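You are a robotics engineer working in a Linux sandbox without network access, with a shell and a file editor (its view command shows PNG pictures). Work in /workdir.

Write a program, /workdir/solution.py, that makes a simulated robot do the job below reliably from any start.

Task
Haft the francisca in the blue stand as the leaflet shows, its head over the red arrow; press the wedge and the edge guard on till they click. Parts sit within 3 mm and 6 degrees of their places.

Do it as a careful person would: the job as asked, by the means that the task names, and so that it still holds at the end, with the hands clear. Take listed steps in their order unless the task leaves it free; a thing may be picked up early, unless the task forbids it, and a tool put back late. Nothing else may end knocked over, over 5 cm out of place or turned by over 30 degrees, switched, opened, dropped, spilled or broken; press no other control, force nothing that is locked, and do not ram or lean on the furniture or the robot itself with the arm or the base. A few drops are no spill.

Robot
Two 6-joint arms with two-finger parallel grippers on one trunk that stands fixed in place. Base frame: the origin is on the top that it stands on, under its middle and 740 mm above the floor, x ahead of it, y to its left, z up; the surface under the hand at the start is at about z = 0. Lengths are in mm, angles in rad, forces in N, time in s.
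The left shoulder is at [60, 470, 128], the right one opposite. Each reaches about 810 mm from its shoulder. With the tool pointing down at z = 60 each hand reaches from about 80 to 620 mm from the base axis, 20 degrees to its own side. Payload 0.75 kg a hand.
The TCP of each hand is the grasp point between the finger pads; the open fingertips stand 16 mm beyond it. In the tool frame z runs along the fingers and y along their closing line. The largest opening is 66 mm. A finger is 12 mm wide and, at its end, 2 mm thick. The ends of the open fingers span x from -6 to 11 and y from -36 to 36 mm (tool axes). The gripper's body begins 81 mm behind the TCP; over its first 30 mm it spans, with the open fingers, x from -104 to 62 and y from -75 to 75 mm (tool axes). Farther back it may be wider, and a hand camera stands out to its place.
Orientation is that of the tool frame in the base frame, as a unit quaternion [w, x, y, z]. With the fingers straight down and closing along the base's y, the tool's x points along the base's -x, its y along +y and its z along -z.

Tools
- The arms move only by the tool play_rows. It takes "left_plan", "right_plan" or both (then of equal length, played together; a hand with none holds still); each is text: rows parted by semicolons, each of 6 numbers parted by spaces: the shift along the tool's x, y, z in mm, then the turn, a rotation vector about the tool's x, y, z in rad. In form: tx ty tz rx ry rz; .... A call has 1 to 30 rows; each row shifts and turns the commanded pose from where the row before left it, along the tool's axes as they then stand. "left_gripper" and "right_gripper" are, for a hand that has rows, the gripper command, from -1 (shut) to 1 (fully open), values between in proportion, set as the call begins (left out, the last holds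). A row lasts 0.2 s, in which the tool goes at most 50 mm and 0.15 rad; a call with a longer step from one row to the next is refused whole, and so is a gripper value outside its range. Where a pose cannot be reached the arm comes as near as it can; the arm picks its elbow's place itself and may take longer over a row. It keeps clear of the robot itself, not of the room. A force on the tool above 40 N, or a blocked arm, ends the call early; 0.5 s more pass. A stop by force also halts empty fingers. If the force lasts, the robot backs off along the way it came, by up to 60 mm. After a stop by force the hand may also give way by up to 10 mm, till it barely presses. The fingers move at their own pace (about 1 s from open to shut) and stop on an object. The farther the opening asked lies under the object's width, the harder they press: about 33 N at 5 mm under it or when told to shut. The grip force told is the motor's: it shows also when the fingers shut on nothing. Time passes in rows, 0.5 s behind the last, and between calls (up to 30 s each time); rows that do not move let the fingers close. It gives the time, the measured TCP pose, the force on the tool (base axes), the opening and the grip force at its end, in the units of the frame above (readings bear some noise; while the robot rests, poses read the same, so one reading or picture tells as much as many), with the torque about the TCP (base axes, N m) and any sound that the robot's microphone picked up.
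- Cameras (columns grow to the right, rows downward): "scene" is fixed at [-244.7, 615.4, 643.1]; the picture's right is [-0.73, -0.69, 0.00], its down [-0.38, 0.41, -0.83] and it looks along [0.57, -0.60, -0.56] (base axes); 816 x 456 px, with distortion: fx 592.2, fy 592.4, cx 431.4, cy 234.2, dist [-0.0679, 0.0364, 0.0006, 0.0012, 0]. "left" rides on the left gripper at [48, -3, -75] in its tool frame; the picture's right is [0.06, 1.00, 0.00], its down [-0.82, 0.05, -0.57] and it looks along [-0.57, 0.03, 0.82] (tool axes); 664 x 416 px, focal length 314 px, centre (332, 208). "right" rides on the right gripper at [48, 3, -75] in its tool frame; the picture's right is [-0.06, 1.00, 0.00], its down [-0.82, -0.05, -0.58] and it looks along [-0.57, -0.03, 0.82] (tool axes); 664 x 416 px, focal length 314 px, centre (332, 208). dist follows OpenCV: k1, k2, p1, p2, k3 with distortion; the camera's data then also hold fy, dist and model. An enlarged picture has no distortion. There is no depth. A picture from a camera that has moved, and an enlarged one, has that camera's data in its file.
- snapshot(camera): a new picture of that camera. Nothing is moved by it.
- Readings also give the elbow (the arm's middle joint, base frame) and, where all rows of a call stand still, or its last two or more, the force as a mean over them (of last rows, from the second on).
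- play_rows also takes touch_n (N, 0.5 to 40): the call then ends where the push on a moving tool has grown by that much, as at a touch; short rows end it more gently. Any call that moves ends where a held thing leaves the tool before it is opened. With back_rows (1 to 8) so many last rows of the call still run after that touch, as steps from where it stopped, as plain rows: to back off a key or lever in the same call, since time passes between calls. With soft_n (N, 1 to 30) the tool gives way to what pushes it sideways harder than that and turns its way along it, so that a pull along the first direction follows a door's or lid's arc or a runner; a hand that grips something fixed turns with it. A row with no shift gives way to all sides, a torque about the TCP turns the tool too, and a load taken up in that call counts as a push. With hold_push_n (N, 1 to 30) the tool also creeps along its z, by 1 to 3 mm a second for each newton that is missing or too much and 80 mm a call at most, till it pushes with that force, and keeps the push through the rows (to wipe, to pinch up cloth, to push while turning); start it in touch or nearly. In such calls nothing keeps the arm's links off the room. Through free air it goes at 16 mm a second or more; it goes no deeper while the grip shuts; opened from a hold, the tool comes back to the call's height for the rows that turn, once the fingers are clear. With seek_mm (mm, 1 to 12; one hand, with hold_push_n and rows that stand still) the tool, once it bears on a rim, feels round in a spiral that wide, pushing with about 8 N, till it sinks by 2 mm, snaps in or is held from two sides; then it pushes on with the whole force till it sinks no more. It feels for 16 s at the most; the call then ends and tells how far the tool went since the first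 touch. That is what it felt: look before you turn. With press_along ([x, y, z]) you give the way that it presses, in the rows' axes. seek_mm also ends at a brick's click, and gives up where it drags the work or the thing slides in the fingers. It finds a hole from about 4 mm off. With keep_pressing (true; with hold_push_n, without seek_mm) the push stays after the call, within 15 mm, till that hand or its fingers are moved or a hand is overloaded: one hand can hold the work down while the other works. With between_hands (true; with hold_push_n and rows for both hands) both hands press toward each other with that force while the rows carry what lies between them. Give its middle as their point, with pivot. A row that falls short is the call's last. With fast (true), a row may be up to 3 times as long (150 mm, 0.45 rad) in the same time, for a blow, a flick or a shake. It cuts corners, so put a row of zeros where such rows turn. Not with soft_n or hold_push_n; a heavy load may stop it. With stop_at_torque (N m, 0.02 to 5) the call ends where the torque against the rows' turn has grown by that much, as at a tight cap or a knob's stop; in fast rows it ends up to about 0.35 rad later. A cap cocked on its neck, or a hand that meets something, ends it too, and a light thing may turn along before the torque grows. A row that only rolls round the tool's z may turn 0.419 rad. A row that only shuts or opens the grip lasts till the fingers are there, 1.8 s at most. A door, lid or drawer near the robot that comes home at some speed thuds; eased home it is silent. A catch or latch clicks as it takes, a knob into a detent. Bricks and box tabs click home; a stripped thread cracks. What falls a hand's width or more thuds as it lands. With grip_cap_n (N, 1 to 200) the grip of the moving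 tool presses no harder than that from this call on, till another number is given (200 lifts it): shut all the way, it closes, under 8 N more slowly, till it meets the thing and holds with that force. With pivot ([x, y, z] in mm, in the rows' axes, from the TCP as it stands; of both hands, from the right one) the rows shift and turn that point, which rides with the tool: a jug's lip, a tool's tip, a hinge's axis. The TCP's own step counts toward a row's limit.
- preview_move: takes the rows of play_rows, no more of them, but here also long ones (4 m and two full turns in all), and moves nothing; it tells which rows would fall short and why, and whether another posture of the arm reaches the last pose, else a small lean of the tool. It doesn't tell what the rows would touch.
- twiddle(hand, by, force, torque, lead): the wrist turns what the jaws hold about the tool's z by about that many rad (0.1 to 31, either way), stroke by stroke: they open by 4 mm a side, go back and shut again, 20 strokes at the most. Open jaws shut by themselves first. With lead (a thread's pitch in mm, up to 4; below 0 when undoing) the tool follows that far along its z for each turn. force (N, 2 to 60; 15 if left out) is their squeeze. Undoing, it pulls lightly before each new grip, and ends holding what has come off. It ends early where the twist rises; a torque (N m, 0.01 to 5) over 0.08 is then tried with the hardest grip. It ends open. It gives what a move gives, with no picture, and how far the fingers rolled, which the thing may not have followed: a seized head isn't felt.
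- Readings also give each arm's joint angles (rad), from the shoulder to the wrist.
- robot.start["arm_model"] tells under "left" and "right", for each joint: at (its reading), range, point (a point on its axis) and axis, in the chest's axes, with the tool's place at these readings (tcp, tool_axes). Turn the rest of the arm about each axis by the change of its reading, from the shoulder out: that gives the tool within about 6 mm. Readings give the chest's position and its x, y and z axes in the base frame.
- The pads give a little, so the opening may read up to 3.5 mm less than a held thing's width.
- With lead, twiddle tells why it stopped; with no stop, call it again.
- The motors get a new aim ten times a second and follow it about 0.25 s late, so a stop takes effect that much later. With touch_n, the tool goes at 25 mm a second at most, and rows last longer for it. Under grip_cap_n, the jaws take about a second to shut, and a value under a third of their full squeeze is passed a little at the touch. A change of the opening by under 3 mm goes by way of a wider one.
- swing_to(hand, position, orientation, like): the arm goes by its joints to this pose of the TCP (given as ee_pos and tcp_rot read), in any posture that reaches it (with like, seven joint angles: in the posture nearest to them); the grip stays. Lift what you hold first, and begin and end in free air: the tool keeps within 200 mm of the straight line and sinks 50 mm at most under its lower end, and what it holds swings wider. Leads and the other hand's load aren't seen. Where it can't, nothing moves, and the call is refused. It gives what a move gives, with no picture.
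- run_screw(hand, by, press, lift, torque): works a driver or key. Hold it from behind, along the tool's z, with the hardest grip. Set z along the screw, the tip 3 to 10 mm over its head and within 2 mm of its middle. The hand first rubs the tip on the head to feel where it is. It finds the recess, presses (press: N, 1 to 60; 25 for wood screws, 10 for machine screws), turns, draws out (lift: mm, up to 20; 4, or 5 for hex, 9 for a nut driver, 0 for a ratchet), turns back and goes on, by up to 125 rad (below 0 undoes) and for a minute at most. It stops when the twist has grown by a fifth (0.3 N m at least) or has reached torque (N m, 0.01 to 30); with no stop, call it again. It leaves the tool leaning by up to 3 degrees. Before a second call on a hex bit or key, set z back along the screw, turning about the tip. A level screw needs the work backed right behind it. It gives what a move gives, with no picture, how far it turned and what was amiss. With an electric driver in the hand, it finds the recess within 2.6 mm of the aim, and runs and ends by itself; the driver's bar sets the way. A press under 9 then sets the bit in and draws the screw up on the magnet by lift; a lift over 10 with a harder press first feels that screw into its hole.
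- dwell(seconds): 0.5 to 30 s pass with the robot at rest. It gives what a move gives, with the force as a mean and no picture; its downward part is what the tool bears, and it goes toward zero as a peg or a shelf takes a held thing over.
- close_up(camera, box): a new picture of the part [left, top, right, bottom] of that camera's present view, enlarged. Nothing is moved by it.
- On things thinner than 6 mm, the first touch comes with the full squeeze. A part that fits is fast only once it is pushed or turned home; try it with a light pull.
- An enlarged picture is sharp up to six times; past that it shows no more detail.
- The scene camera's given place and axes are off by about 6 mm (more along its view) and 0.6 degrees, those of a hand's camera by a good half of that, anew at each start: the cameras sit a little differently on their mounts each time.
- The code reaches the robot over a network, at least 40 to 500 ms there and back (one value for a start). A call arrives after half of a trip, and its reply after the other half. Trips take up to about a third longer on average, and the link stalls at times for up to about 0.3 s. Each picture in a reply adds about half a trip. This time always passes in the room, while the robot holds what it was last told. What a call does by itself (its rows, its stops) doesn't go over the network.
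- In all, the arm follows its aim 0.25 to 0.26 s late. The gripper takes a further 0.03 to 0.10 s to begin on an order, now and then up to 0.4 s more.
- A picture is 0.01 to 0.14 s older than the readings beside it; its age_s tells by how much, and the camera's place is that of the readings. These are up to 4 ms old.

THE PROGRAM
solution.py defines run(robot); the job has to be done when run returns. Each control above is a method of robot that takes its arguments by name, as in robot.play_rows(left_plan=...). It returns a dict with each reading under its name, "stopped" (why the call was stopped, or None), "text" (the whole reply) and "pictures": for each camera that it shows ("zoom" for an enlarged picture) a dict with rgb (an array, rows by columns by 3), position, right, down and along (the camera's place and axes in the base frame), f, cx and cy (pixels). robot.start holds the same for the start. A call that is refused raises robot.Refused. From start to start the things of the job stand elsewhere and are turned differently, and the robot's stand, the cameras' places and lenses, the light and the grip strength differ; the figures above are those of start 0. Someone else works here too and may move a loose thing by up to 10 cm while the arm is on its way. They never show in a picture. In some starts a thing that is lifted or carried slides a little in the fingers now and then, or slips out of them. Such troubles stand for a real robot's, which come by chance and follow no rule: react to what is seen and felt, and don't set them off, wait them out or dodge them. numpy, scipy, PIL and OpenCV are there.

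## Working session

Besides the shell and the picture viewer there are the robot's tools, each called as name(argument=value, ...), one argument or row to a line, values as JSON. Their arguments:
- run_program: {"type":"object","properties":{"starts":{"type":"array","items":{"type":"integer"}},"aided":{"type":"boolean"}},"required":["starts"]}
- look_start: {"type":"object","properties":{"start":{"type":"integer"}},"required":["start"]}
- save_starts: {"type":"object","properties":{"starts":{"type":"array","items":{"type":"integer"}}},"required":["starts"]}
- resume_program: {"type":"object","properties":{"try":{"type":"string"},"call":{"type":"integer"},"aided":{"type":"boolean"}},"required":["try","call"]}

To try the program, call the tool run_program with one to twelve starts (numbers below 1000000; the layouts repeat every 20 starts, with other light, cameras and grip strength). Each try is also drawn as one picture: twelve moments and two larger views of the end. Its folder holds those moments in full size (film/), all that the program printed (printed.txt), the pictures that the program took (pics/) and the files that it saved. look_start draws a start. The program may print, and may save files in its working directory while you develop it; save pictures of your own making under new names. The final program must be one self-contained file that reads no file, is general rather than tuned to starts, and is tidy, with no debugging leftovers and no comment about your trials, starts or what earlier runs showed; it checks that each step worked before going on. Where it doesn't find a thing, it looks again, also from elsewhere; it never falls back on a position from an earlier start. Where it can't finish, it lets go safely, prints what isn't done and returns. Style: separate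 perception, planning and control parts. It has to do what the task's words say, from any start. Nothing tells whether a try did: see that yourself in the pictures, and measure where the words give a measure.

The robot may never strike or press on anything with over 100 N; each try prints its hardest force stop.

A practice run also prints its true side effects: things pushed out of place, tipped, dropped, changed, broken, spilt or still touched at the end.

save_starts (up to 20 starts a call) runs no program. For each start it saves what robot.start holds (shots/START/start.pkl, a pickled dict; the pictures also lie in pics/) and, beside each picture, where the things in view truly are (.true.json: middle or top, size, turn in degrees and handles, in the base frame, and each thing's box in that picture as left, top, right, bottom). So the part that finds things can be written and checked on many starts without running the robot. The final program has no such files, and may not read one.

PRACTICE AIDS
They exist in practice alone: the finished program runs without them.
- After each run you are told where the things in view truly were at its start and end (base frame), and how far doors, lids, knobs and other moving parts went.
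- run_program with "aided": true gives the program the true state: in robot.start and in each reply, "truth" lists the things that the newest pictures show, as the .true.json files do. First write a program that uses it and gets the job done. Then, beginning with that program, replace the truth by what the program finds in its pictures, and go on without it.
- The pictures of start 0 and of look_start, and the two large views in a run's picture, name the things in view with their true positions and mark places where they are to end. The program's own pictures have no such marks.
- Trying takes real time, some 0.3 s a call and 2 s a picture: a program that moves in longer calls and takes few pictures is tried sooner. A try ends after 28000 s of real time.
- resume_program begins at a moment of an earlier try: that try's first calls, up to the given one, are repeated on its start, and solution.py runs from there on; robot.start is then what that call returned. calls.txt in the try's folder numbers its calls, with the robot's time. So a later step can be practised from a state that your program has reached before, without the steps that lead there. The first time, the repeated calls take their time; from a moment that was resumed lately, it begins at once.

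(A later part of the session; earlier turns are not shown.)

```bash
cd /workdir/dev/src; cat a_geom.py b_mesh.py c_models.py
```

```text
"""Hafts the francisca: haft, ring, grip, ring, collar, head, then wedge and edge guard.

Parts of this file: geometry and kinematics, models of the things, perception, planning,
control, and the job itself. Lengths are in mm, poses are 4x4 matrices in the base frame.
"""
import copy
import functools
import itertools

import cv2
import numpy as np
from scipy.spatial.transform import Rotation

# ======================================================================================
# Geometry and kinematics
# ======================================================================================

X, Y, Z = np.eye(3)
DEG = np.pi / 180


def unit(v):
    v = np.asarray(v, float)
    return v / max(np.linalg.norm(v), 1e-12)


def cross(a, b):
    a, b = np.asarray(a, float), np.asarray(b, float)
    return np.stack([a[..., 1] * b[..., 2] - a[..., 2] * b[..., 1],
                     a[..., 2] * b[..., 0] - a[..., 0] * b[..., 2],
                     a[..., 0] * b[..., 1] - a[..., 1] * b[..., 0]], -1)


def exp_rot(w):
    return cv2.Rodrigues(np.array(w, float))[0]


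def log_rot(rot):
    return Rotation.from_matrix(rot).as_rotvec()


def axis_rot(k, a):
    i, j = (k + 1) % 3, (k + 2) % 3
    rot = np.zeros(np.shape(a) + (3, 3))
    rot[..., k, k] = 1
    rot[..., i, i] = rot[..., j, j] = np.cos(a)
    rot[..., j, i], rot[..., i, j] = np.sin(a), -np.sin(a)
    return rot


rot_x, rot_y, rot_z = (functools.partial(axis_rot, k) for k in range(3))


def angle_between(a, b):
    return float(np.arccos(np.clip(unit(a) @ unit(b), -1, 1)))


def turn_onto(a, b):
    """The smallest rotation that takes direction a to direction b."""
    return exp_rot(unit(cross(a, b)) * angle_between(a, b))


def pose(p=(0, 0, 0), rot=np.eye(3)):
    t = np.zeros(np.broadcast_shapes(np.shape(p)[:-1], np.shape(rot)[:-2]) + (4, 4))
    t[..., :3, :3], t[..., :3, 3], t[..., 3, 3] = rot, p, 1
    return t


def inv(t):
    return np.linalg.inv(t)


def apply(t, points):
    points = np.asarray(points, float)
    if t.ndim == 2:
        return points @ t[:3, :3].T + t[:3, 3]
    return points @ np.swapaxes(t[..., :3, :3], -1, -2) + t[..., None, :3, 3]


def shifted(t, d):
    return pose(t[..., :3, 3] + d, t[..., :3, :3])


def turned(t, w, about):
    """The pose t turned by the rotation vector w about a point."""
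    rot = exp_rot(w)
    return pose(about + rot @ (t[:3, 3] - about), rot @ t[:3, :3])


def step(t, d):
    """The pose t moved by a shift and a rotation vector in its own axes."""
    return t @ pose(d[:3], exp_rot(d[3:]))


def gap(a, b):
    """The step that leads from pose a to pose b."""
    d = inv(a) @ b
    return np.r_[d[:3, 3], log_rot(d[:3, :3])]


def distance(a, b):
    d = gap(a, b)
    return np.linalg.norm(d[:3]), np.linalg.norm(d[3:])


def tool_rot(heading, pitch, roll=0.0):
    """Tool axes for fingers that point along a heading, pitched below the level."""
    return rot_z(heading) @ rot_y(np.pi / 2 + pitch) @ rot_z(roll)


HANDS = ("left", "right")
OTHER = {"left": "right", "right": "left"}
SIDE = {"left": -1.0, "right": 1.0}
SHOULDER = {"left": np.array([60.0, 470.0, 128.0]), "right": np.array([60.0, -470.0, 128.0])}
UPPER_ARM, FOREARM, HAND_LENGTH = np.array([60.0, 0.0, 300.0]), 300.0, 199.7
JOINT_LOW = np.array([-1.0, -1.0, 0.55, -2.75, 0.28, -2.85])
JOINT_HIGH = np.array([2.2, 1.15, 2.9, 2.75, 2.08, 2.85])


def arm_frames(hand, q):
    """Frames of the upper arm, the forearm and the tool for six joint angles."""
    s, q = SIDE[hand], np.moveaxis(q, -1, 0)
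    upper = rot_z(s * q[0]) @ rot_y(q[1])
    elbow = SHOULDER[hand] + upper @ UPPER_ARM
    fore = upper @ rot_y(q[2])
    tool = fore @ rot_z(s * q[3]) @ rot_y(q[4]) @ rot_z(s * q[5])
    tcp = elbow + fore[..., 2] * FOREARM + tool[..., 2] * HAND_LENGTH
    return pose(SHOULDER[hand], upper), pose(elbow, fore), pose(tcp, tool)


def forward(hand, q):
    return arm_frames(hand, q)[2]


def jacobian(hand, q):
    """Shift and turn of the tool, in the base's axes, for each joint's turn."""
    s = SIDE[hand]
    upper, fore, tool = arm_frames(hand, q)
    wrist = fore[:3, 3] + fore[:3, 2] * FOREARM
    axes = np.array([s * Z, upper[:3, 1], upper[:3, 1], s * fore[:3, 2],
                     (fore[:3, :3] @ rot_z(s * q[3]))[:, 1], s * tool[:3, 2]])
    points = np.array([upper[:3, 3], upper[:3, 3], fore[:3, 3], wrist, wrist, wrist])
    return np.vstack([cross(axes, tool[:3, 3] - points).T, axes.T])


def inverse(hand, t):
    """Joint angles for tool poses, with the wrist bent its usual way; stretched where out of reach."""
    s = SIDE[hand]
    w = t[..., :3, 3] - t[..., :3, 2] * HAND_LENGTH - SHOULDER[hand]
    heading, out = np.arctan2(w[..., 1], w[..., 0]), np.hypot(w[..., 0], w[..., 1])
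    a, lean = np.linalg.norm(UPPER_ARM), np.arctan2(UPPER_ARM[0], UPPER_ARM[2])
    bend = np.arccos(np.clip(((w * w).sum(-1) - a * a - FOREARM ** 2) / (2 * a * FOREARM), -1, 1))
    lift = np.arctan2(out, w[..., 2]) - np.arctan2(FOREARM * np.sin(bend), a + FOREARM * np.cos(bend)) - lean
    m = np.swapaxes(rot_z(heading) @ rot_y(lift + bend + lean), -1, -2) @ t[..., :3, :3]
    return np.stack([s * heading, lift, bend + lean, s * np.arctan2(m[..., 1, 2], m[..., 0, 2]),
                     np.arccos(np.clip(m[..., 2, 2], -1, 1)), s * np.arctan2(m[..., 2, 1], -m[..., 2, 0])], -1)


def joint_room(q):
    """How far the joints are from the ends of their useful ranges (rad; below 0 outside)."""
    return np.minimum(q - JOINT_LOW, JOINT_HIGH - q).min(-1)


# ======================================================================================
# Models of the things
# ======================================================================================

class Mesh:
    """Triangles of closed shells, with the edges that can show in a picture."""

    def __init__(self, *shells):
        points, faces, paints = [], [], []
        for v, f, paint in shells:
            faces.append(f + sum(len(p) for p in points))
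            points.append(v)
            paints.append(np.full(len(f), paint))
        self.v, self.f, self.paint = np.vstack(points), np.vstack(faces), np.concatenate(paints)
        a, b, c = (self.v[self.f[:, i]] for i in range(3))
        normal = cross(b - a, c - a)
        self.normal = normal / np.maximum(np.linalg.norm(normal, axis=1, keepdims=True), 1e-12)
        self.offset = (self.normal * a).sum(1)
        ends = np.sort(self.f[:, [0, 1, 1, 2, 2, 0]].reshape(-1, 2), axis=1)
        order = np.lexsort((ends[:, 1], ends[:, 0]))
        edges, sides = ends[order[::2]], (order // 3).reshape(-1, 2)
        fold = (self.normal[sides[:, 0]] * self.normal[sides[:, 1]]).sum(1)
        bent = fold < 0.99995
        self.edges, self.sides, self.sharp = edges[bent], sides[bent], fold[bent] < 0.83
        self.low, self.high = self.v.min(0), self.v.max(0)
        self.middle = (self.low + self.high) / 2
        self.radius = np.linalg.norm(self.v - self.middle, axis=1).max()


def loft(loops, paint, closed=False, place=None):
    """A shell through equally long loops of points: capped at both ends, or closed on itself."""
    n, m = len(loops[0]), len(loops)
    v = np.vstack(loops).astype(float)
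    i, j = np.arange(n), (np.arange(n) + 1) % n
    faces = []
    for k in range(m if closed else m - 1):
        a, b = k * n, (k + 1) % m * n
        faces += [np.c_[a + i, a + j, b + j], np.c_[a + i, b + j, b + i]]
    if not closed:
        k, top = np.arange(1, n - 1), (m - 1) * n
        faces += [np.c_[0 * k, k + 1, k], np.c_[0 * k + top, top + k, top + k + 1]]
    f = np.vstack(faces)
    if (cross(v[f[:, 0]], v[f[:, 1]]) * v[f[:, 2]]).sum() < 0:
        f = f[:, ::-1]
    return (v if place is None else apply(place, v)), f, paint


def oval(a, b, z, n=32):
    t = np.arange(n) * 2 * np.pi / n
    return np.c_[a * np.cos(t), b * np.sin(t), np.full(n, float(z))]


def prism(outline, z0, z1, paint, place=None):
    outline = np.array(outline, float)
    return loft([np.c_[outline, np.full(len(outline), float(z))] for z in (z0, z1)], paint, place=place)


def box(x0, x1, y0, y1, z0, z1, paint, place=None):
    return prism([(x0, y0), (x1, y0), (x1, y1), (x0, y1)], z0, z1, paint, place)


def turned_shell(profile, paint, closed=False, place=None, n=32):
    """A shell of oval sections, each given as its two half-axes and its height."""
    return loft([oval(a, b, z, n) for a, b, z in profile], paint, closed, place)


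OTHER_PAINT, WOOD, WALNUT, BLUE, RED, BRASS, COPPER, LEATHER, STEEL, BLACK = range(10)


# The fixtures' frame has its origin on the table under the socket; the arrow points along -y.
# The parts' frames have z along the haft and x along the oval's long axis, toward the edge.

def stand_mesh():
    arrow = [(0, -101.1), (17, -76.4), (5.9, -76.4), (5.9, -43), (-5.9, -43), (-5.9, -76.4), (-17, -76.4)]
    bolts = [turned_shell([(7.2, 7.2, 8), (7.2, 7.2, 12.8)], STEEL, place=pose((x, y, 0)), n=6)
             for x in (-37, 37) for y in (-102, 47)]
    socket = turned_shell([(21.3, 25.8, 8), (21.3, 25.8, 15.8), (15.7, 20.3, 15.8), (14.7, 19.2, 8.1)], BLUE, True)
    return Mesh(box(-50, 50, -115, 60, 0, 8, BLUE), socket, prism(arrow, 8, 8.1, RED), *bolts)


def cradle_mesh():
    blocks = [box(x0, x1, y - 7.5, y + 7.5, z0, z1, WALNUT) for y in (-80, 85)
              for x0, x1, z0, z1 in ((-144, -96, 4, 13), (-144, -139.6, 13, 20.5), (-100.4, -96, 13, 20.5))]
    return Mesh(box(-144, -96, -114.5, 92, 0, 4, WALNUT), *blocks)


def haft_mesh():
    profile = [(16, 11.4, 0), (18, 13.4, 3.2), (18, 13.4, 68), (15, 10.9, 68), (15, 10.9, 235.5),
               (12.5, 8.5, 235.5), (12.5, 8.5, 306.8), (10.3, 6.3, 312)]
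    return Mesh(turned_shell(profile, WOOD, n=40))


def head_mesh():
    sections = []
    for x, low, high in ((17, 2.9, 34.5), (36, 11.4, 36.3), (55, 15.3, 43.5), (75, 14.3, 55.4),
                         (96, 6.8, 69.8), (116.5, -2.2, 80.2)):
        xs = np.array([116.5, 120.1, 121.4, 120.1, 116.5]) if x > 100 else np.full(5, x)
        zs, half = np.linspace(low, high, 5), 7.9 - 0.062 * (xs - 17)
        sections.append(np.vstack([np.c_[xs, -half, zs], np.c_[xs, half, zs][::-1]]))
    eye = turned_shell([(19.7, 13.7, 0), (19.7, 13.7, 37.6), (14, 9.8, 37.6), (14, 9.8, 0)], STEEL, True)
    return Mesh(eye, box(-23, -17, -7.9, 7.9, 1.8, 36, STEEL), loft(sections, STEEL))


def tube_mesh(a, b, inner_a, inner_b, length, paint):
    h = length / 2
    return Mesh(turned_shell([(a, b, -h), (a, b, h), (inner_a, inner_b, h), (inner_a, inner_b, -h)], paint, True, n=36))


def slab(x0, x1, y0, y1, z):
    return np.array([(x0, y0, z), (x1, y0, z), (x1, y1, z), (x0, y1, z)], float)


def finger_mesh(side, sections):
    return Mesh(loft([slab(x0, x1, side * y0, side * y1, z) for x0, x1, y0, y1, z in sections], BLACK))


FIXTURES = {
    "stand": stand_mesh(),
    "left board": Mesh(box(-70, 80, 140, 340, 0, 10, WALNUT),
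                       turned_shell([(8, 11.5, 10), (8, 11.5, 24)], WALNUT, place=pose((45, 290.5, 0)), n=16)),
    "right board": Mesh(box(-90, 80, -405, -215, 0, 10, WALNUT), box(-62, -38, -275, -235, 10, 23.6, WALNUT),
                        turned_shell([(13.8, 18, 10), (13.8, 18, 34.3)], WALNUT, place=pose((35, -255, 0)), n=24)),
    "cradle": cradle_mesh(),
}
MESHES = {
    "haft": haft_mesh(),
    "ring": tube_mesh(18.7, 14.7, 16.2, 12.2, 14, BRASS),
    "grip": tube_mesh(18.5, 14.6, 16.3, 12.4, 90, LEATHER),
    "collar": tube_mesh(16.5, 12.4, 13.6, 9.4, 28, COPPER),
    "head": head_mesh(),
    "wedge": Mesh(loft([slab(-10, 10, -0.8, 0.8, 0), slab(-10, 10, -3.5, 3.5, 43)], WALNUT)),
    "guard": Mesh(box(-49, 49, -6.6, 6.6, -14, 13.6, RED)),
}
FINGER_TIPS = [finger_mesh(s, [(-1, 8.8, 0, 1.3, 16), (-16, 19.3, 3.4, 21.7, -34)]) for s in (1, -1)]
FINGER_ROOTS = [finger_mesh(s, [(-16, 20, 2.5, 21, -30), (-22, 29, 2.5, 24, -41), (-26, 32, 2.5, 26, -49),
                                (-26, 30, 2.5, 26, -57), (-20, 23, 2.5, 26, -62), (-20, 23, 2.5, 26, -81)])
                for s in (1, -1)]


class Solid:
    """A box, with its four edges along z rounded, that stands for a thing in tests of clearance."""

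    def __init__(self, x0, x1, y0, y1, z0, z1, rounding=0.0, place=pose()):
        self.t = place @ pose(((x0 + x1) / 2, (y0 + y1) / 2, (z0 + z1) / 2))
        self.half, self.rounding = np.abs([x1 - x0, y1 - y0, z1 - z0]) / 2, rounding

    def moved(self, t):
        other = copy.copy(self)
        other.t = t @ self.t
        return other

    def distance(self, points):
        d = np.abs((points - self.t[:3, 3]) @ self.t[:3, :3]) - self.half
        flat = d[:, :2] + self.rounding
        side = np.hypot(*np.maximum(flat, 0).T) + np.minimum(flat.max(1), 0) - self.rounding
        return np.hypot(np.maximum(side, 0), np.maximum(d[:, 2], 0)) + np.minimum(np.maximum(side, d[:, 2]), 0)

    def surface(self, spacing):
        """Points spread over the solid's faces."""
        grid = np.array(list(itertools.product(*(np.linspace(-h, h, int(2 * h / spacing) + 2) for h in self.half))))
        grid = grid[np.isclose(np.abs(grid), self.half).any(1)]
        core = np.clip(grid[:, :2], self.rounding - self.half[:2], self.half[:2] - self.rounding)
        out = np.linalg.norm(grid[:, :2] - core, axis=1, keepdims=True)
        grid[:, :2] = core + (grid[:, :2] - core) * np.minimum(self.rounding / np.maximum(out, 1e-9), 1)
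        return apply(self.t, grid)

    def shell(self):
        a, b, h = self.half
        if self.rounding:
            return turned_shell([(a, b, -h), (a, b, h)], BLACK, place=self.t, n=12)
        return box(-a, a, -b, b, -h, h, BLACK, self.t)


def rod(a, b, z0, z1, place=pose()):
    return Solid(-a, a, -b, b, z0, z1, min(a, b), place)


SOLIDS = {
    "haft": [rod(18, 13.4, 0, 68), rod(15, 10.9, 68, 235.5), rod(12.5, 8.5, 235.5, 312)],
    "ring": [rod(18.7, 14.7, -7, 7)],
    "grip": [rod(18.5, 14.6, -45, 45)],
    "collar": [rod(16.5, 12.4, -14, 14)],
    "head": [Solid(-23, 19.7, -13.7, 13.7, 0, 37.6, 12), Solid(17, 56, -7, 7, 8, 42), Solid(55, 90, -5, 5, 11, 62),
             Solid(88, 121, -3, 3, -2, 80)],
    "wedge": [Solid(-10, 10, -3.2, 3.2, 0, 43)],
    "guard": [Solid(-49, 49, -6.6, 6.6, -14, 13.6)],
}
HALF_TURNS = [pose(), pose(rot=rot_z(np.pi)), pose(rot=rot_x(np.pi)), pose(rot=rot_y(np.pi))]
SYMMETRIES = {"haft": HALF_TURNS[:2], "ring": HALF_TURNS, "grip": HALF_TURNS, "collar": HALF_TURNS,
              "head": HALF_TURNS[:1], "wedge": HALF_TURNS[:2], "guard": HALF_TURNS[:2]}
FIXTURE_SOLIDS = [
    Solid(-50, 50, -115, 60, -20, 8), rod(21.3, 25.8, 0, 15.8),
    *(rod(7, 7, 0, 12.8, pose((x, y, 0))) for x in (-37, 37) for y in (-102, 47)),
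    Solid(-70, 80, 140, 340, -20, 10), rod(8, 11.5, 0, 24, pose((45, 290.5, 0))),
    Solid(-90, 80, -405, -215, -20, 10), Solid(-62, -38, -275, -235, 0, 23.6), rod(13.8, 18, 0, 34.3, pose((35, -255, 0))),
    Solid(-144, -96, -114.5, 92, -20, 4), Solid(-144, -96, -87.5, -72.5, 0, 20.5), Solid(-144, -96, 77.5, 92.5, 0, 20.5),
]
PLACES = {"haft": pose((-120, 130, 25), rot_x(np.pi / 2) @ rot_z(0.21)),
          "head": pose((35, -255, 34.5), rot_z(-np.pi / 2)), "wedge": pose((-50, -255, 10), rot_z(-np.pi / 2))}

PANEL = pose((0, -96.4, 6.1), rot_x(-0.522))
LEAFLET = Mesh(box(-211, 211, 0, 1, 0, 293.5, OTHER_PAINT, PANEL))
LEAFLET_SOLIDS = [Solid(-211, 211, 0, 40, -7, 294, place=PANEL), Solid(-211, 211, -60, 97, 0, 60),
                  Solid(-211, 211, 20, 97, 0, 200)]

TABLE = Solid(-900, 1500, -1500, 1500, -400, 0)
WALLS = [Solid(690, 1500, -1500, 1500, 0, 1500), Solid(-900, 1500, -1500, -622, 0, 1500),
         Solid(-900, 1500, 622, 1500, 0, 1500)]
TRUNK = [rod(43, 43, 0, 40), rod(36, 36, 40, 100), rod(24, 24, 0, 700, pose((-3, 0, 103), rot_y(-19 * DEG)))]
ARM_BASES = [solid.moved(pose(SHOULDER[hand] * [1, 1, 0])) for hand in HANDS
             for solid in (rod(116, 116, 0, 14), rod(72, 72, 0, 80), Solid(-205, 0, -60, 60, 0, 58))]

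UPPER_ARM_SOLIDS = [Solid(-32, 32, -50, 50, -45, 70), Solid(-18, 18, -19, 19, 70, 250), Solid(-22, 75, -38, 38, 250, 322)]
FOREARM_SOLIDS = [Solid(-22, 22, -38, 38, -20, 70), Solid(-20, 20, -24, 24, 70, 230), Solid(-30, 30, -36, 36, 230, 320)]
GRIPPER_SOLIDS = [Solid(-28, 30, -75, 75, -108, -81), Solid(-32, 32, -32, 32, -200, -108),
                  Solid(-104, -55, -26, 26, -147, -100, 8), Solid(-55, -30, -15, 15, -150, -115),
                  Solid(30, 64, -13, 13, -93, -69)]
LINK_SOLIDS = (UPPER_ARM_SOLIDS, FOREARM_SOLIDS, GRIPPER_SOLIDS)
LINK_MESHES = [Mesh(*(solid.shell() for solid in solids)) for solids in LINK_SOLIDS]
TRUNK_MESH = Mesh(*(solid.shell() for solid in TRUNK + ARM_BASES))
OPEN = 66.0
```

```bash
cd /workdir/dev/src; cat d_fit.py e_world.py f_eyes.py
```

```text
# ======================================================================================
# Perception: fitting the models to the edges in pictures
# ======================================================================================

class Node:
    """A pose in a chain of poses, with a Gaussian prior in its own axes."""

    def __init__(self, t, mm=1.0, deg=1.0):
        self.t = t.copy()
        self.expect(t, mm, deg)

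    def expect(self, t, mm, deg):
        self.prior = t.copy()
        self.info = np.diag(1 / np.r_[np.ones(3) * mm, np.ones(3) * deg * DEG] ** 2)


def chain_pose(chain):
    t = np.eye(4)
    for node in chain:
        t = t @ node.t
    return t


class Body:
    """A mesh at the end of a chain of nodes."""

    def __init__(self, mesh, *chain):
        self.mesh, self.chain = mesh, list(chain)

    @property
    def t(self):
        return chain_pose(self.chain)


class View:
    """A picture without distortion, its camera's chain of nodes, and what blocks the sight."""

    def __init__(self, picture, chain, blockers=()):
        rgb = picture["rgb"]
        self.f, self.centre = float(picture["f"]), np.array([picture["cx"], picture["cy"]], float) - 0.5
        self.blind = np.zeros(rgb.shape[:2], bool)
        if "dist" in picture:
            k = np.array([[self.f, 0, self.centre[0]], [0, picture["fy"], self.centre[1]], [0, 0, 1]])
            new = k.copy()
            new[1, 1] = self.f
            rgb = cv2.undistort(rgb, k, np.array(picture["dist"], float), None, new)
        self.rgb, self.size = rgb, np.array(rgb.shape[1::-1])
        self.smooth = cv2.GaussianBlur(rgb.astype(np.float32), (0, 0), 0.8)
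        self.chain, self.blockers = list(chain), list(blockers)

    @property
    def t(self):
        return chain_pose(self.chain)

    def pixels(self, local):
        return local[..., :2] / np.maximum(local[..., 2:], 1.0) * self.f + self.centre

    def project(self, points):
        local = apply(inv(self.t), points)
        return self.pixels(local), local[..., 2]

    def rays(self, pixels):
        local = (np.asarray(pixels, float) - self.centre) / self.f
        return np.concatenate([local, np.ones_like(local[..., :1])], -1) @ self.t[:3, :3].T

    def on_level(self, pixels, z):
        d, origin = self.rays(pixels), self.t[:3, 3]
        return origin + d * ((z - origin[2]) / np.minimum(d[..., 2], -1e-3))[..., None]

    def inside(self, pixels, border=0):
        return ((pixels >= border) & (pixels <= self.size - 1 - border)).all(-1)

    def may_show(self, body):
        pixel, depth = self.project(apply(body.t, body.mesh.middle))
        if depth < body.mesh.radius * 1.2:
            return depth > -body.mesh.radius
        return bool(self.inside(pixel, -1.5 * self.f * body.mesh.radius / (depth - body.mesh.radius)))

    def facing(self, body):
        """A body's points in the camera's axes, and which of its triangles face the camera."""
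        rel = inv(self.t) @ body.t
        return apply(rel, body.mesh.v), body.mesh.normal @ inv(rel)[:3, 3] > body.mesh.offset

    def triangles(self, bodies):
        found = [np.zeros((0, 3, 3))]
        for body in bodies:
            if self.may_show(body):
                local, front = self.facing(body)
                found.append(local[body.mesh.f[front]])
        return np.vstack(found)


def hidden(points, triangles, slack=1.0):
    """Which points (camera axes) lie more than slack behind one of the triangles."""
    if not len(points) or not len(triangles):
        return np.zeros(len(points), bool)
    flat = points[:, :2] / points[:, 2:]
    depth = triangles[:, :, 2]
    corner = triangles[:, :, :2] / np.maximum(depth, 1.0)[:, :, None]
    near = (depth.max(1) > 0) & (depth.min(1) < points[:, 2].max())
    near &= (depth.min(1) < 1) | ((corner.max(1) > flat.min(0)) & (corner.min(1) < flat.max(0))).all(1)
    a, b, c = (triangles[near, i] for i in range(3))
    sides = [cross(b, a), cross(c, b), cross(a, c)]
    rays = (points / np.linalg.norm(points, axis=1, keepdims=True)).astype(np.float32)
    within = rays @ sides[0].T.astype(np.float32) >= 0
    for side in sides[1:]:
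        within &= rays @ side.T.astype(np.float32) >= 0
    i, k = np.nonzero(within)
    normal = sum(sides)[k]
    reach = (normal * a[k]).sum(1) / np.maximum((normal * rays[i]).sum(1), 1e-9)
    out = np.zeros(len(points), bool)
    out[i[reach < np.linalg.norm(points[i], axis=1) - slack]] = True
    return out


def edge_points(view, body, triangles, count):
    """Points on a body's visible edges (camera axes), their normals in the picture, their spacing."""
    mesh = body.mesh
    local, front = view.facing(body)
    fronts = front[mesh.sides].sum(1)
    edges = mesh.edges[(fronts == 1) | (fronts == 2) & mesh.sharp]
    edges = edges[(local[edges, 2] > 10).all(1)]
    a, b = local[edges[:, 0]], local[edges[:, 1]]
    pa, pb = view.pixels(a), view.pixels(b)
    keep = ((np.maximum(pa, pb) > 0) & (np.minimum(pa, pb) < view.size)).all(1)
    a, b, along = a[keep], b[keep], (pb - pa)[keep]
    length = np.linalg.norm(along, axis=1) + 1e-9
    total = np.minimum(length, view.size[0]).sum()
    if total < 10:
        return np.zeros((0, 3)), np.zeros((0, 2)), 1.0
    spacing = max(total / count, 2.5)
    ends = np.cumsum(length)
    at = np.arange(spacing / 2, ends[-1], spacing)
    k = np.searchsorted(ends, at)
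    share = ((ends[k] - at) / length[k])[:, None]
    points = a[k] * share + b[k] * (1 - share)
    normals = along[k][:, ::-1] * [1, -1] / length[k, None]
    pixels = view.pixels(points)
    seen = view.inside(pixels, 3)
    at = np.rint(pixels[seen]).astype(int)
    seen[seen] = ~view.blind[at[:, 1], at[:, 0]]
    seen[seen] = ~hidden(points[seen], triangles)
    return points[seen], normals[seen], spacing


def edge_peaks(view, pixels, normals, reach, keep=4):
    """Offsets along the normals, and strengths (0 to 1), of the picture's edges near these pixels."""
    stride = max(1.0, reach / 30)
    offsets = np.arange(-np.ceil(reach / stride) - 2, np.ceil(reach / stride) + 3) * stride
    line = pixels[:, None] + normals[:, None] * offsets[None, :, None]
    profile = 0
    for side in (-2.0, 0.0, 2.0):
        at = (line + normals[:, None, ::-1] * [side, -side]).astype(np.float32)
        profile = profile + cv2.remap(view.smooth, at, None, cv2.INTER_LINEAR, borderMode=cv2.BORDER_REPLICATE) / 3
    slope = np.linalg.norm(profile[:, 2:] - profile[:, :-2], axis=2) / 2
    slope *= 80 / (30 + profile[:, 1:-1].mean(2))
    before, mid, after = slope[:, :-2], slope[:, 1:-1], slope[:, 2:]
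    power = np.where((mid >= before) & (mid > after), mid ** 2 / (mid ** 2 + 9.0), 0)
    fine = offsets[2:-2] + stride * np.clip((after - before) / (2 * (2 * mid - before - after) + 1e-6), -0.5, 0.5)
    best = np.argsort(-power, axis=1)[:, :keep]
    return np.take_along_axis(fine, best, 1), np.take_along_axis(power, best, 1)


class Match:
    """The edges of one body in one view, with how they move with the free nodes."""

    def __init__(self, view, body, triangles, free, reach_mm, count):
        self.view, self.body = view, body
        self.points, self.normals, spacing = edge_points(view, body, triangles, count)
        self.count = len(self.points)
        if not self.count:
            return
        p, n = self.points, self.normals
        self.scale = view.f / np.median(p[:, 2])
        self.reach = float(np.clip(reach_mm * self.scale, 3, 90))
        self.offsets, self.power = edge_peaks(view, view.pixels(p), n, self.reach)
        self.noise = 0.5 + 0.06 * self.scale
        self.weight = min(1.0, spacing / 25) / (0.35 ** 2 + (0.12 * self.scale) ** 2)
        camera = view.t
        pull = np.c_[n, -(n * p[:, :2]).sum(1) / p[:, 2]] * (view.f / p[:, 2:]) @ camera[:3, :3].T
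        world = apply(camera, p)
        self.jac = np.zeros((self.count, 6 * len(free)))
        for sign, chain in ((1, body.chain), (-1, view.chain)):
            frame = np.eye(4)
            for node in chain:
                frame = frame @ node.t
                if node in free:
                    k, g = 6 * free.index(node), pull @ frame[:3, :3]
                    self.jac[:, k:k + 6] += sign * np.c_[g, cross(apply(inv(frame), world), g)]

    def assign(self, change, width):
        """Each point's wanted offset and how sure that is, for a tolerance from 1 (wide) to 0 (tight)."""
        sigma = self.noise * (max(self.reach / 2, self.noise) / self.noise) ** width
        miss = (self.offsets - (self.jac @ change)[:, None]) / sigma
        like = self.power * np.exp(-0.5 * miss ** 2)
        total = like.sum(1)
        self.support = like.max(1)
        return (like * self.offsets).sum(1) / (total + 1e-9), total / (total + 0.25) * (self.noise / sigma) ** 0.7


class Fit:
    """Moves the free nodes so that the bodies' edges fall on the edges in the views."""

    def __init__(self, views, bodies, free, reaches=(6, 3, 1.2), others=(), count=260):
        self.free = free = list(free)
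        for reach in reaches:
            self.matches = []
            for view in views:
                triangles = view.triangles(dict.fromkeys([*bodies, *others, *view.blockers]))
                found = [Match(view, b, triangles, free, reach, count) for b in bodies if view.may_show(b)]
                self.matches += [m for m in found if m.count]
            prior = np.zeros((6 * len(free),) * 2)
            for k, node in enumerate(free):
                prior[6 * k:6 * k + 6, 6 * k:6 * k + 6] = node.info
            home = np.concatenate([gap(node.t, node.prior) for node in free] + [[]])
            change = np.zeros(len(home))
            for width in (1, 0.85, 0.7, 0.55, 0.4, 0.25, 0.1, 0, 0):
                self.info, pull = prior.copy(), prior @ home
                for m in self.matches:
                    want, sure = m.assign(change, width)
                    weighted = m.jac.T * (sure * m.weight)
                    self.info += weighted @ m.jac
                    pull = pull + weighted @ want
                change = np.linalg.solve(self.info, pull)
            for k, node in enumerate(free):
                node.t = step(node.t, change[6 * k:6 * k + 6])

    def support(self, body=None, view=None):
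        """The share of the expected edges that the pictures bear out."""
        parts = [m.support for m in self.matches if body in (None, m.body) and view in (None, m.view)]
        return float(np.concatenate(parts).mean()) if parts else 0.0

    def seen(self, body=None, view=None):
        return sum(m.count for m in self.matches if body in (None, m.body) and view in (None, m.view))

    def covariance(self, node):
        k = 6 * self.free.index(node)
        return np.linalg.inv(self.info)[k:k + 6, k:k + 6]


def edge_maps(view, shrink):
    """How strong the picture's edges are in each of eight directions, at a reduced size."""
    small = cv2.resize(view.smooth, None, fx=1 / shrink, fy=1 / shrink, interpolation=cv2.INTER_AREA)
    gx, gy = (cv2.Sobel(small, cv2.CV_32F, *d) / 8 for d in ((1, 0), (0, 1)))
    gain = (80 / (30 + small.mean(2))) ** 2
    xx, xy, yy = ((a * b).sum(2) * gain for a, b in ((gx, gx), (gx, gy), (gy, gy)))
    maps = []
    for a in np.arange(8) * np.pi / 8:
        across = np.cos(a) ** 2 * xx + np.sin(2 * a) * xy + np.sin(a) ** 2 * yy
        strength = np.maximum(across - 3 * (xx + yy - across), 0)
        strength = cv2.dilate((strength / (strength + 12)).astype(np.float32), np.ones((2, 2)))
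        maps.append(cv2.GaussianBlur(strength, (0, 0), 0.8))
    return np.array(maps)


def best_shift(view, bodies, span, rolls=(0.0,), others=(), shrink=2.0):
    """The shift (pixels) and roll of the picture that lay the bodies' edges best on its edges."""
    triangles = view.triangles(dict.fromkeys([*bodies, *others, *view.blockers]))
    blind, view.blind = view.blind, np.zeros_like(view.blind)
    found = [edge_points(view, b, triangles, 200) for b in bodies if view.may_show(b)]
    view.blind = blind
    if sum(len(f[0]) for f in found) < 20:
        return np.zeros(2), 0.0, 0.0
    pixels = view.pixels(np.vstack([f[0] for f in found])) - view.centre
    normals = np.vstack([f[1] for f in found])
    n = int(np.ceil(span / shrink))
    maps = edge_maps(view, shrink)
    maps[:, cv2.resize(blind.astype(np.uint8), maps.shape[:0:-1], interpolation=cv2.INTER_NEAREST) > 0] = 0.2
    maps = np.pad(maps, ((0, 0), (2 * n, 2 * n), (2 * n, 2 * n)), constant_values=0.2)
    grid = np.arange(-n, n + 1)
    doubt = 0.04 * (grid[:, None] ** 2 + grid ** 2) / n ** 2
    best = (np.zeros(2), 0.0, -1.0)
    for roll in rolls:
        at = np.rint((pixels @ rot_z(roll)[:2, :2].T + view.centre + 0.5) / shrink - 0.5).astype(int) + n
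        at = np.clip(at, 0, np.array(maps.shape[:0:-1]) - 2 * n - 1)
        bins = np.rint((np.arctan2(normals[:, 1], normals[:, 0]) + roll) * 8 / np.pi).astype(int) % 8
        score = sum(maps[k, v:v + 2 * n + 1, u:u + 2 * n + 1] for k, (u, v) in zip(bins, at)) / len(at) - doubt
        v, u = np.unravel_index(score.argmax(), score.shape)
        if score[v, u] > best[2]:
            best = (np.array([u - n, v - n]) * shrink, roll, float(score[v, u]))
    return best


# ======================================================================================
# What is known of the robot and the room
# ======================================================================================

class Calibration:
    """How a hand truly stands for its joint readings: a Kalman filter on its offsets.

    The state holds six joint offsets, the offset of the arm's base, that of the tool,
    and an offset of the tool that holds only near the posture at which it was seen.
    """

    SPREAD = np.r_[np.array([1.0, 1.0, 1.0, 2.5, 2.0, 3.0]) * DEG,
                   [5.0] * 3, [0.4 * DEG] * 3, [0.4] * 3, [0.3 * DEG] * 3, [0.8] * 3, [0.25 * DEG] * 3]

    def __init__(self, side):
        self.side, self.mean, self.cov = side, np.zeros(24), np.diag(self.SPREAD ** 2)

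    def frames(self):
        shoulder = pose(SHOULDER[self.side])
        return step(shoulder, self.mean[6:12]) @ inv(shoulder), step(pose(), self.mean[12:18] + self.mean[18:])

    def tool(self, q):
        base, tool = self.frames()
        return base @ forward(self.side, q + self.mean[:6]) @ tool

    def joints(self, t):
        base, tool = self.frames()
        return inverse(self.side, inv(base) @ t @ inv(tool)) - self.mean[:6]

    def slopes(self, q):
        t = self.tool(q)
        base = np.eye(6)
        base[:3, 3:] = cross(np.eye(3), t[:3, 3] - SHOULDER[self.side]).T
        own = np.kron(np.eye(2), t[:3, :3].T)
        return np.hstack([own @ jacobian(self.side, q + self.mean[:6]), own @ base, np.eye(6), np.eye(6)])

    def node(self, node, q):
        """Sets a node to the tool's pose, with its uncertainty."""
        slopes = self.slopes(q)
        node.t = node.prior = self.tool(q)
        node.info = np.linalg.inv(slopes @ self.cov @ slopes.T)

    def learn(self, node, q, covariance):
        """Takes over what a fit has made of the tool's node."""
        gain = self.cov @ self.slopes(q).T @ node.info
        self.mean = self.mean + gain @ gap(node.prior, node.t)
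        self.cov = self.cov - gain @ (np.linalg.inv(node.info) - covariance) @ gain.T
        self.node(node, q)

    def travel(self, way, spread=1.0):
        """Lets the local offset fade over a way of the joints (rad)."""
        keep = np.r_[np.ones(18), np.full(6, np.exp(-way / 0.6))]
        self.mean = self.mean * keep
        self.cov = self.cov * np.outer(keep, keep) + np.diag((1 - keep ** 2) * (spread * self.SPREAD) ** 2)


class ArmState:
    """An arm as it stands now: joint readings, true tool pose, opening, and what it holds."""

    def __init__(self, side, reading):
        self.side, self.calibration, self.held, self.q = side, Calibration(side), None, None
        self.node, self.fingers = Node(pose()), [Node(pose()), Node(pose())]
        self.links = [Node(pose()), Node(pose()), self.node]
        self.tips = [Body(mesh, self.node, finger) for mesh, finger in zip(FINGER_TIPS, self.fingers)]
        self.roots = [Body(mesh, self.node, finger) for mesh, finger in zip(FINGER_ROOTS, self.fingers)]
        self.bodies = [Body(mesh, link) for mesh, link in zip(LINK_MESHES, self.links)]
        self.update(reading)
        self.mount = Node(inv(forward(side, self.q)) @ camera_pose(reading["pictures"][side]), 3, 0.3)

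    def update(self, reading):
        w, x, y, z = reading[self.side + "_tcp_rot"]
        q = inverse(self.side, pose(reading[self.side + "_ee_pos"], Rotation.from_quat([x, y, z, w]).as_matrix()))
        if self.q is not None:
            self.calibration.travel(np.abs(q - self.q).max(), 2.5 if self.held and self.held.kind == "head" else 1.0)
        self.q, self.width = q, float(reading[self.side + "_gripper_width"])
        self.force = np.array(reading[self.side + "_force"], float)
        self.calibration.node(self.node, q)
        self.links[0].t, self.links[1].t, _ = arm_frames(self.side, self.posture)
        for finger, sign in zip(self.fingers, (1, -1)):
            finger.t = pose((0, sign * self.width / 2, 0))

    @property
    def t(self):
        return self.node.t

    @property
    def posture(self):
        """The joint angles at which a flawless arm would have its tool where this one's is."""
        return inverse(self.side, self.t)

    def solids(self):
        half = self.width / 2 + 24
        fingers = [Solid(-26, 32, -half, half, -81, -30), Solid(-12, 16, -half + 6, half - 6, -30, 16)]
        return [solid.moved(link.t) for link, solids in zip(self.links + [self.node], LINK_SOLIDS + (fingers,))
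                for solid in solids]


class Part(Body):
    """One of the loose things. Its pose hangs from the room, a hand or the part that carries it."""

    def __init__(self, kind, name=None):
        self.kind, self.name, self.node = kind, name or kind, Node(pose())
        super().__init__(MESHES[kind], self.node)
        self.known, self.fitted = False, False

    def put(self, t, parents=(), mm=1.0, deg=1.0):
        """Sets the part's pose in the room, from now on riding with the parents."""
        self.chain, self.known = [*parents, self.node], True
        self.node.t = inv(chain_pose(parents)) @ t
        self.node.expect(self.node.t, mm, deg)

    def solids(self, t=None):
        return [solid.moved(self.t if t is None else t) for solid in SOLIDS[self.kind]]


class World:
    def __init__(self, reading):
        self.arms = {side: ArmState(side, reading) for side in HANDS}
        self.scene = Node(camera_pose(reading["pictures"]["scene"]), 8, 0.7)
        self.stand, self.leaflet = Node(pose()), None
        self.fixtures = [Body(mesh, self.stand) for mesh in FIXTURES.values()]
        self.trunk = Body(TRUNK_MESH)
        self.haft, self.grip, self.collar, self.head, self.wedge, self.guard = (
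            Part(kind) for kind in ("haft", "grip", "collar", "head", "wedge", "guard"))
        self.rings = [Part("ring"), Part("ring")]
        self.parts = [self.haft, *self.rings, self.grip, self.collar, self.head, self.wedge, self.guard]

    def known_parts(self, but=()):
        return [part for part in self.parts if part.known and part not in but]

    def fixed_solids(self):
        leaflet = [solid.moved(self.leaflet.t) for solid in LEAFLET_SOLIDS] if self.leaflet else []
        return [TABLE, *WALLS, *TRUNK, *ARM_BASES, *leaflet, *(solid.moved(self.stand.t) for solid in FIXTURE_SOLIDS)]

    def solids(self, but=()):
        return self.fixed_solids() + [solid for part in self.known_parts(but) for solid in part.solids()]

    def blockers(self, camera):
        """What may stand in a camera's sight, other than the things of the job."""
        found = [self.trunk] + ([self.leaflet] if self.leaflet else [])
        for side, arm in self.arms.items():
            found += arm.tips + arm.roots + (arm.bodies[:2] if side == camera else arm.bodies)
        return found


def camera_pose(picture):
    u, _, v = np.linalg.svd(np.c_[picture["right"], picture["down"], picture["along"]])
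    return pose(picture["position"], u @ v)


# ======================================================================================
# Perception: taking pictures and measuring in them
# ======================================================================================

class Eyes:
    def __init__(self, robot, world):
        self.robot, self.world = robot, world

    def chain(self, camera):
        arm = self.world.arms.get(camera)
        return [arm.node, arm.mount] if arm else [self.world.scene]

    def view(self, camera, picture=None):
        picture = picture or self.robot.snapshot(camera=camera)["pictures"][camera]
        return View(picture, self.chain(camera), self.world.blockers(camera))

    def zoom(self, camera, points, border=15.0):
        """An enlarged view of these points with a border (mm) round them."""
        lens = self.robot.start["pictures"][camera]
        size = np.array(lens["rgb"].shape[1::-1])
        local = apply(inv(chain_pose(self.chain(camera))), points)
        pixels = local[:, :2] / np.maximum(local[:, 2:], 10) * lens["f"] + [lens["cx"], lens["cy"]]
        span = np.ptp(pixels, axis=0) + 2 * border * lens["f"] / max(local[:, 2].mean(), 10)
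        half = size / 2 * np.clip((span / size).max(), 1 / 5, 1)
        middle = np.clip((pixels.min(0) + pixels.max(0)) / 2, half, size - half)
        corners = [int(v) for v in (*(middle - half), *(middle + half))]
        return self.view(camera, self.robot.close_up(camera=camera, box=corners)["pictures"]["zoom"])

    def learn(self, fit):
        """Takes what a fit says of the hands into their calibration."""
        for arm in self.world.arms.values():
            if arm.node in fit.free:
                arm.calibration.learn(arm.node, arm.q, fit.covariance(arm.node))

    def find_mount(self, side, view):
        """Finds how a hand's camera sits from where its finger tips show."""
        arm = self.world.arms[side]
        shift, _, _ = best_shift(view, arm.tips, 30)
        arm.mount.t = step(arm.mount.t, np.r_[-shift / view.f * 80, 0, 0, 0, 0])
        Fit([view], arm.tips, [arm.mount], (4, 2, 1))

    def locate_hand(self, side, view):
        """Finds a hand's true pose from the fixtures in its camera's view."""
        arm, fixtures = self.world.arms[side], self.world.fixtures
        doubt = np.sqrt(np.diag(np.linalg.inv(arm.node.info))[3:].max())
        for span in ([3 * doubt] if doubt > 0.6 * DEG else []) + [2 * DEG]:
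            rolls = np.arange(-span, span, 1.5 * DEG) if span > 2 * DEG else [0.0]
            shift, roll, _ = best_shift(view, fixtures, view.f * span * 1.1, rolls, self.world.known_parts())
            turn = view.t[:3, :3] @ [shift[1] / view.f, -shift[0] / view.f, -roll]
            arm.node.t = turned(arm.node.t, turn, view.t[:3, 3])
        fit = Fit([view], fixtures, [arm.node], (10, 5, 2.5, 1.5), self.world.known_parts())
        good = fit.support() > 0.45 and fit.seen() > 100
        if good:
            self.learn(fit)
        arm.calibration.node(arm.node, arm.q)
        return good, fit
```

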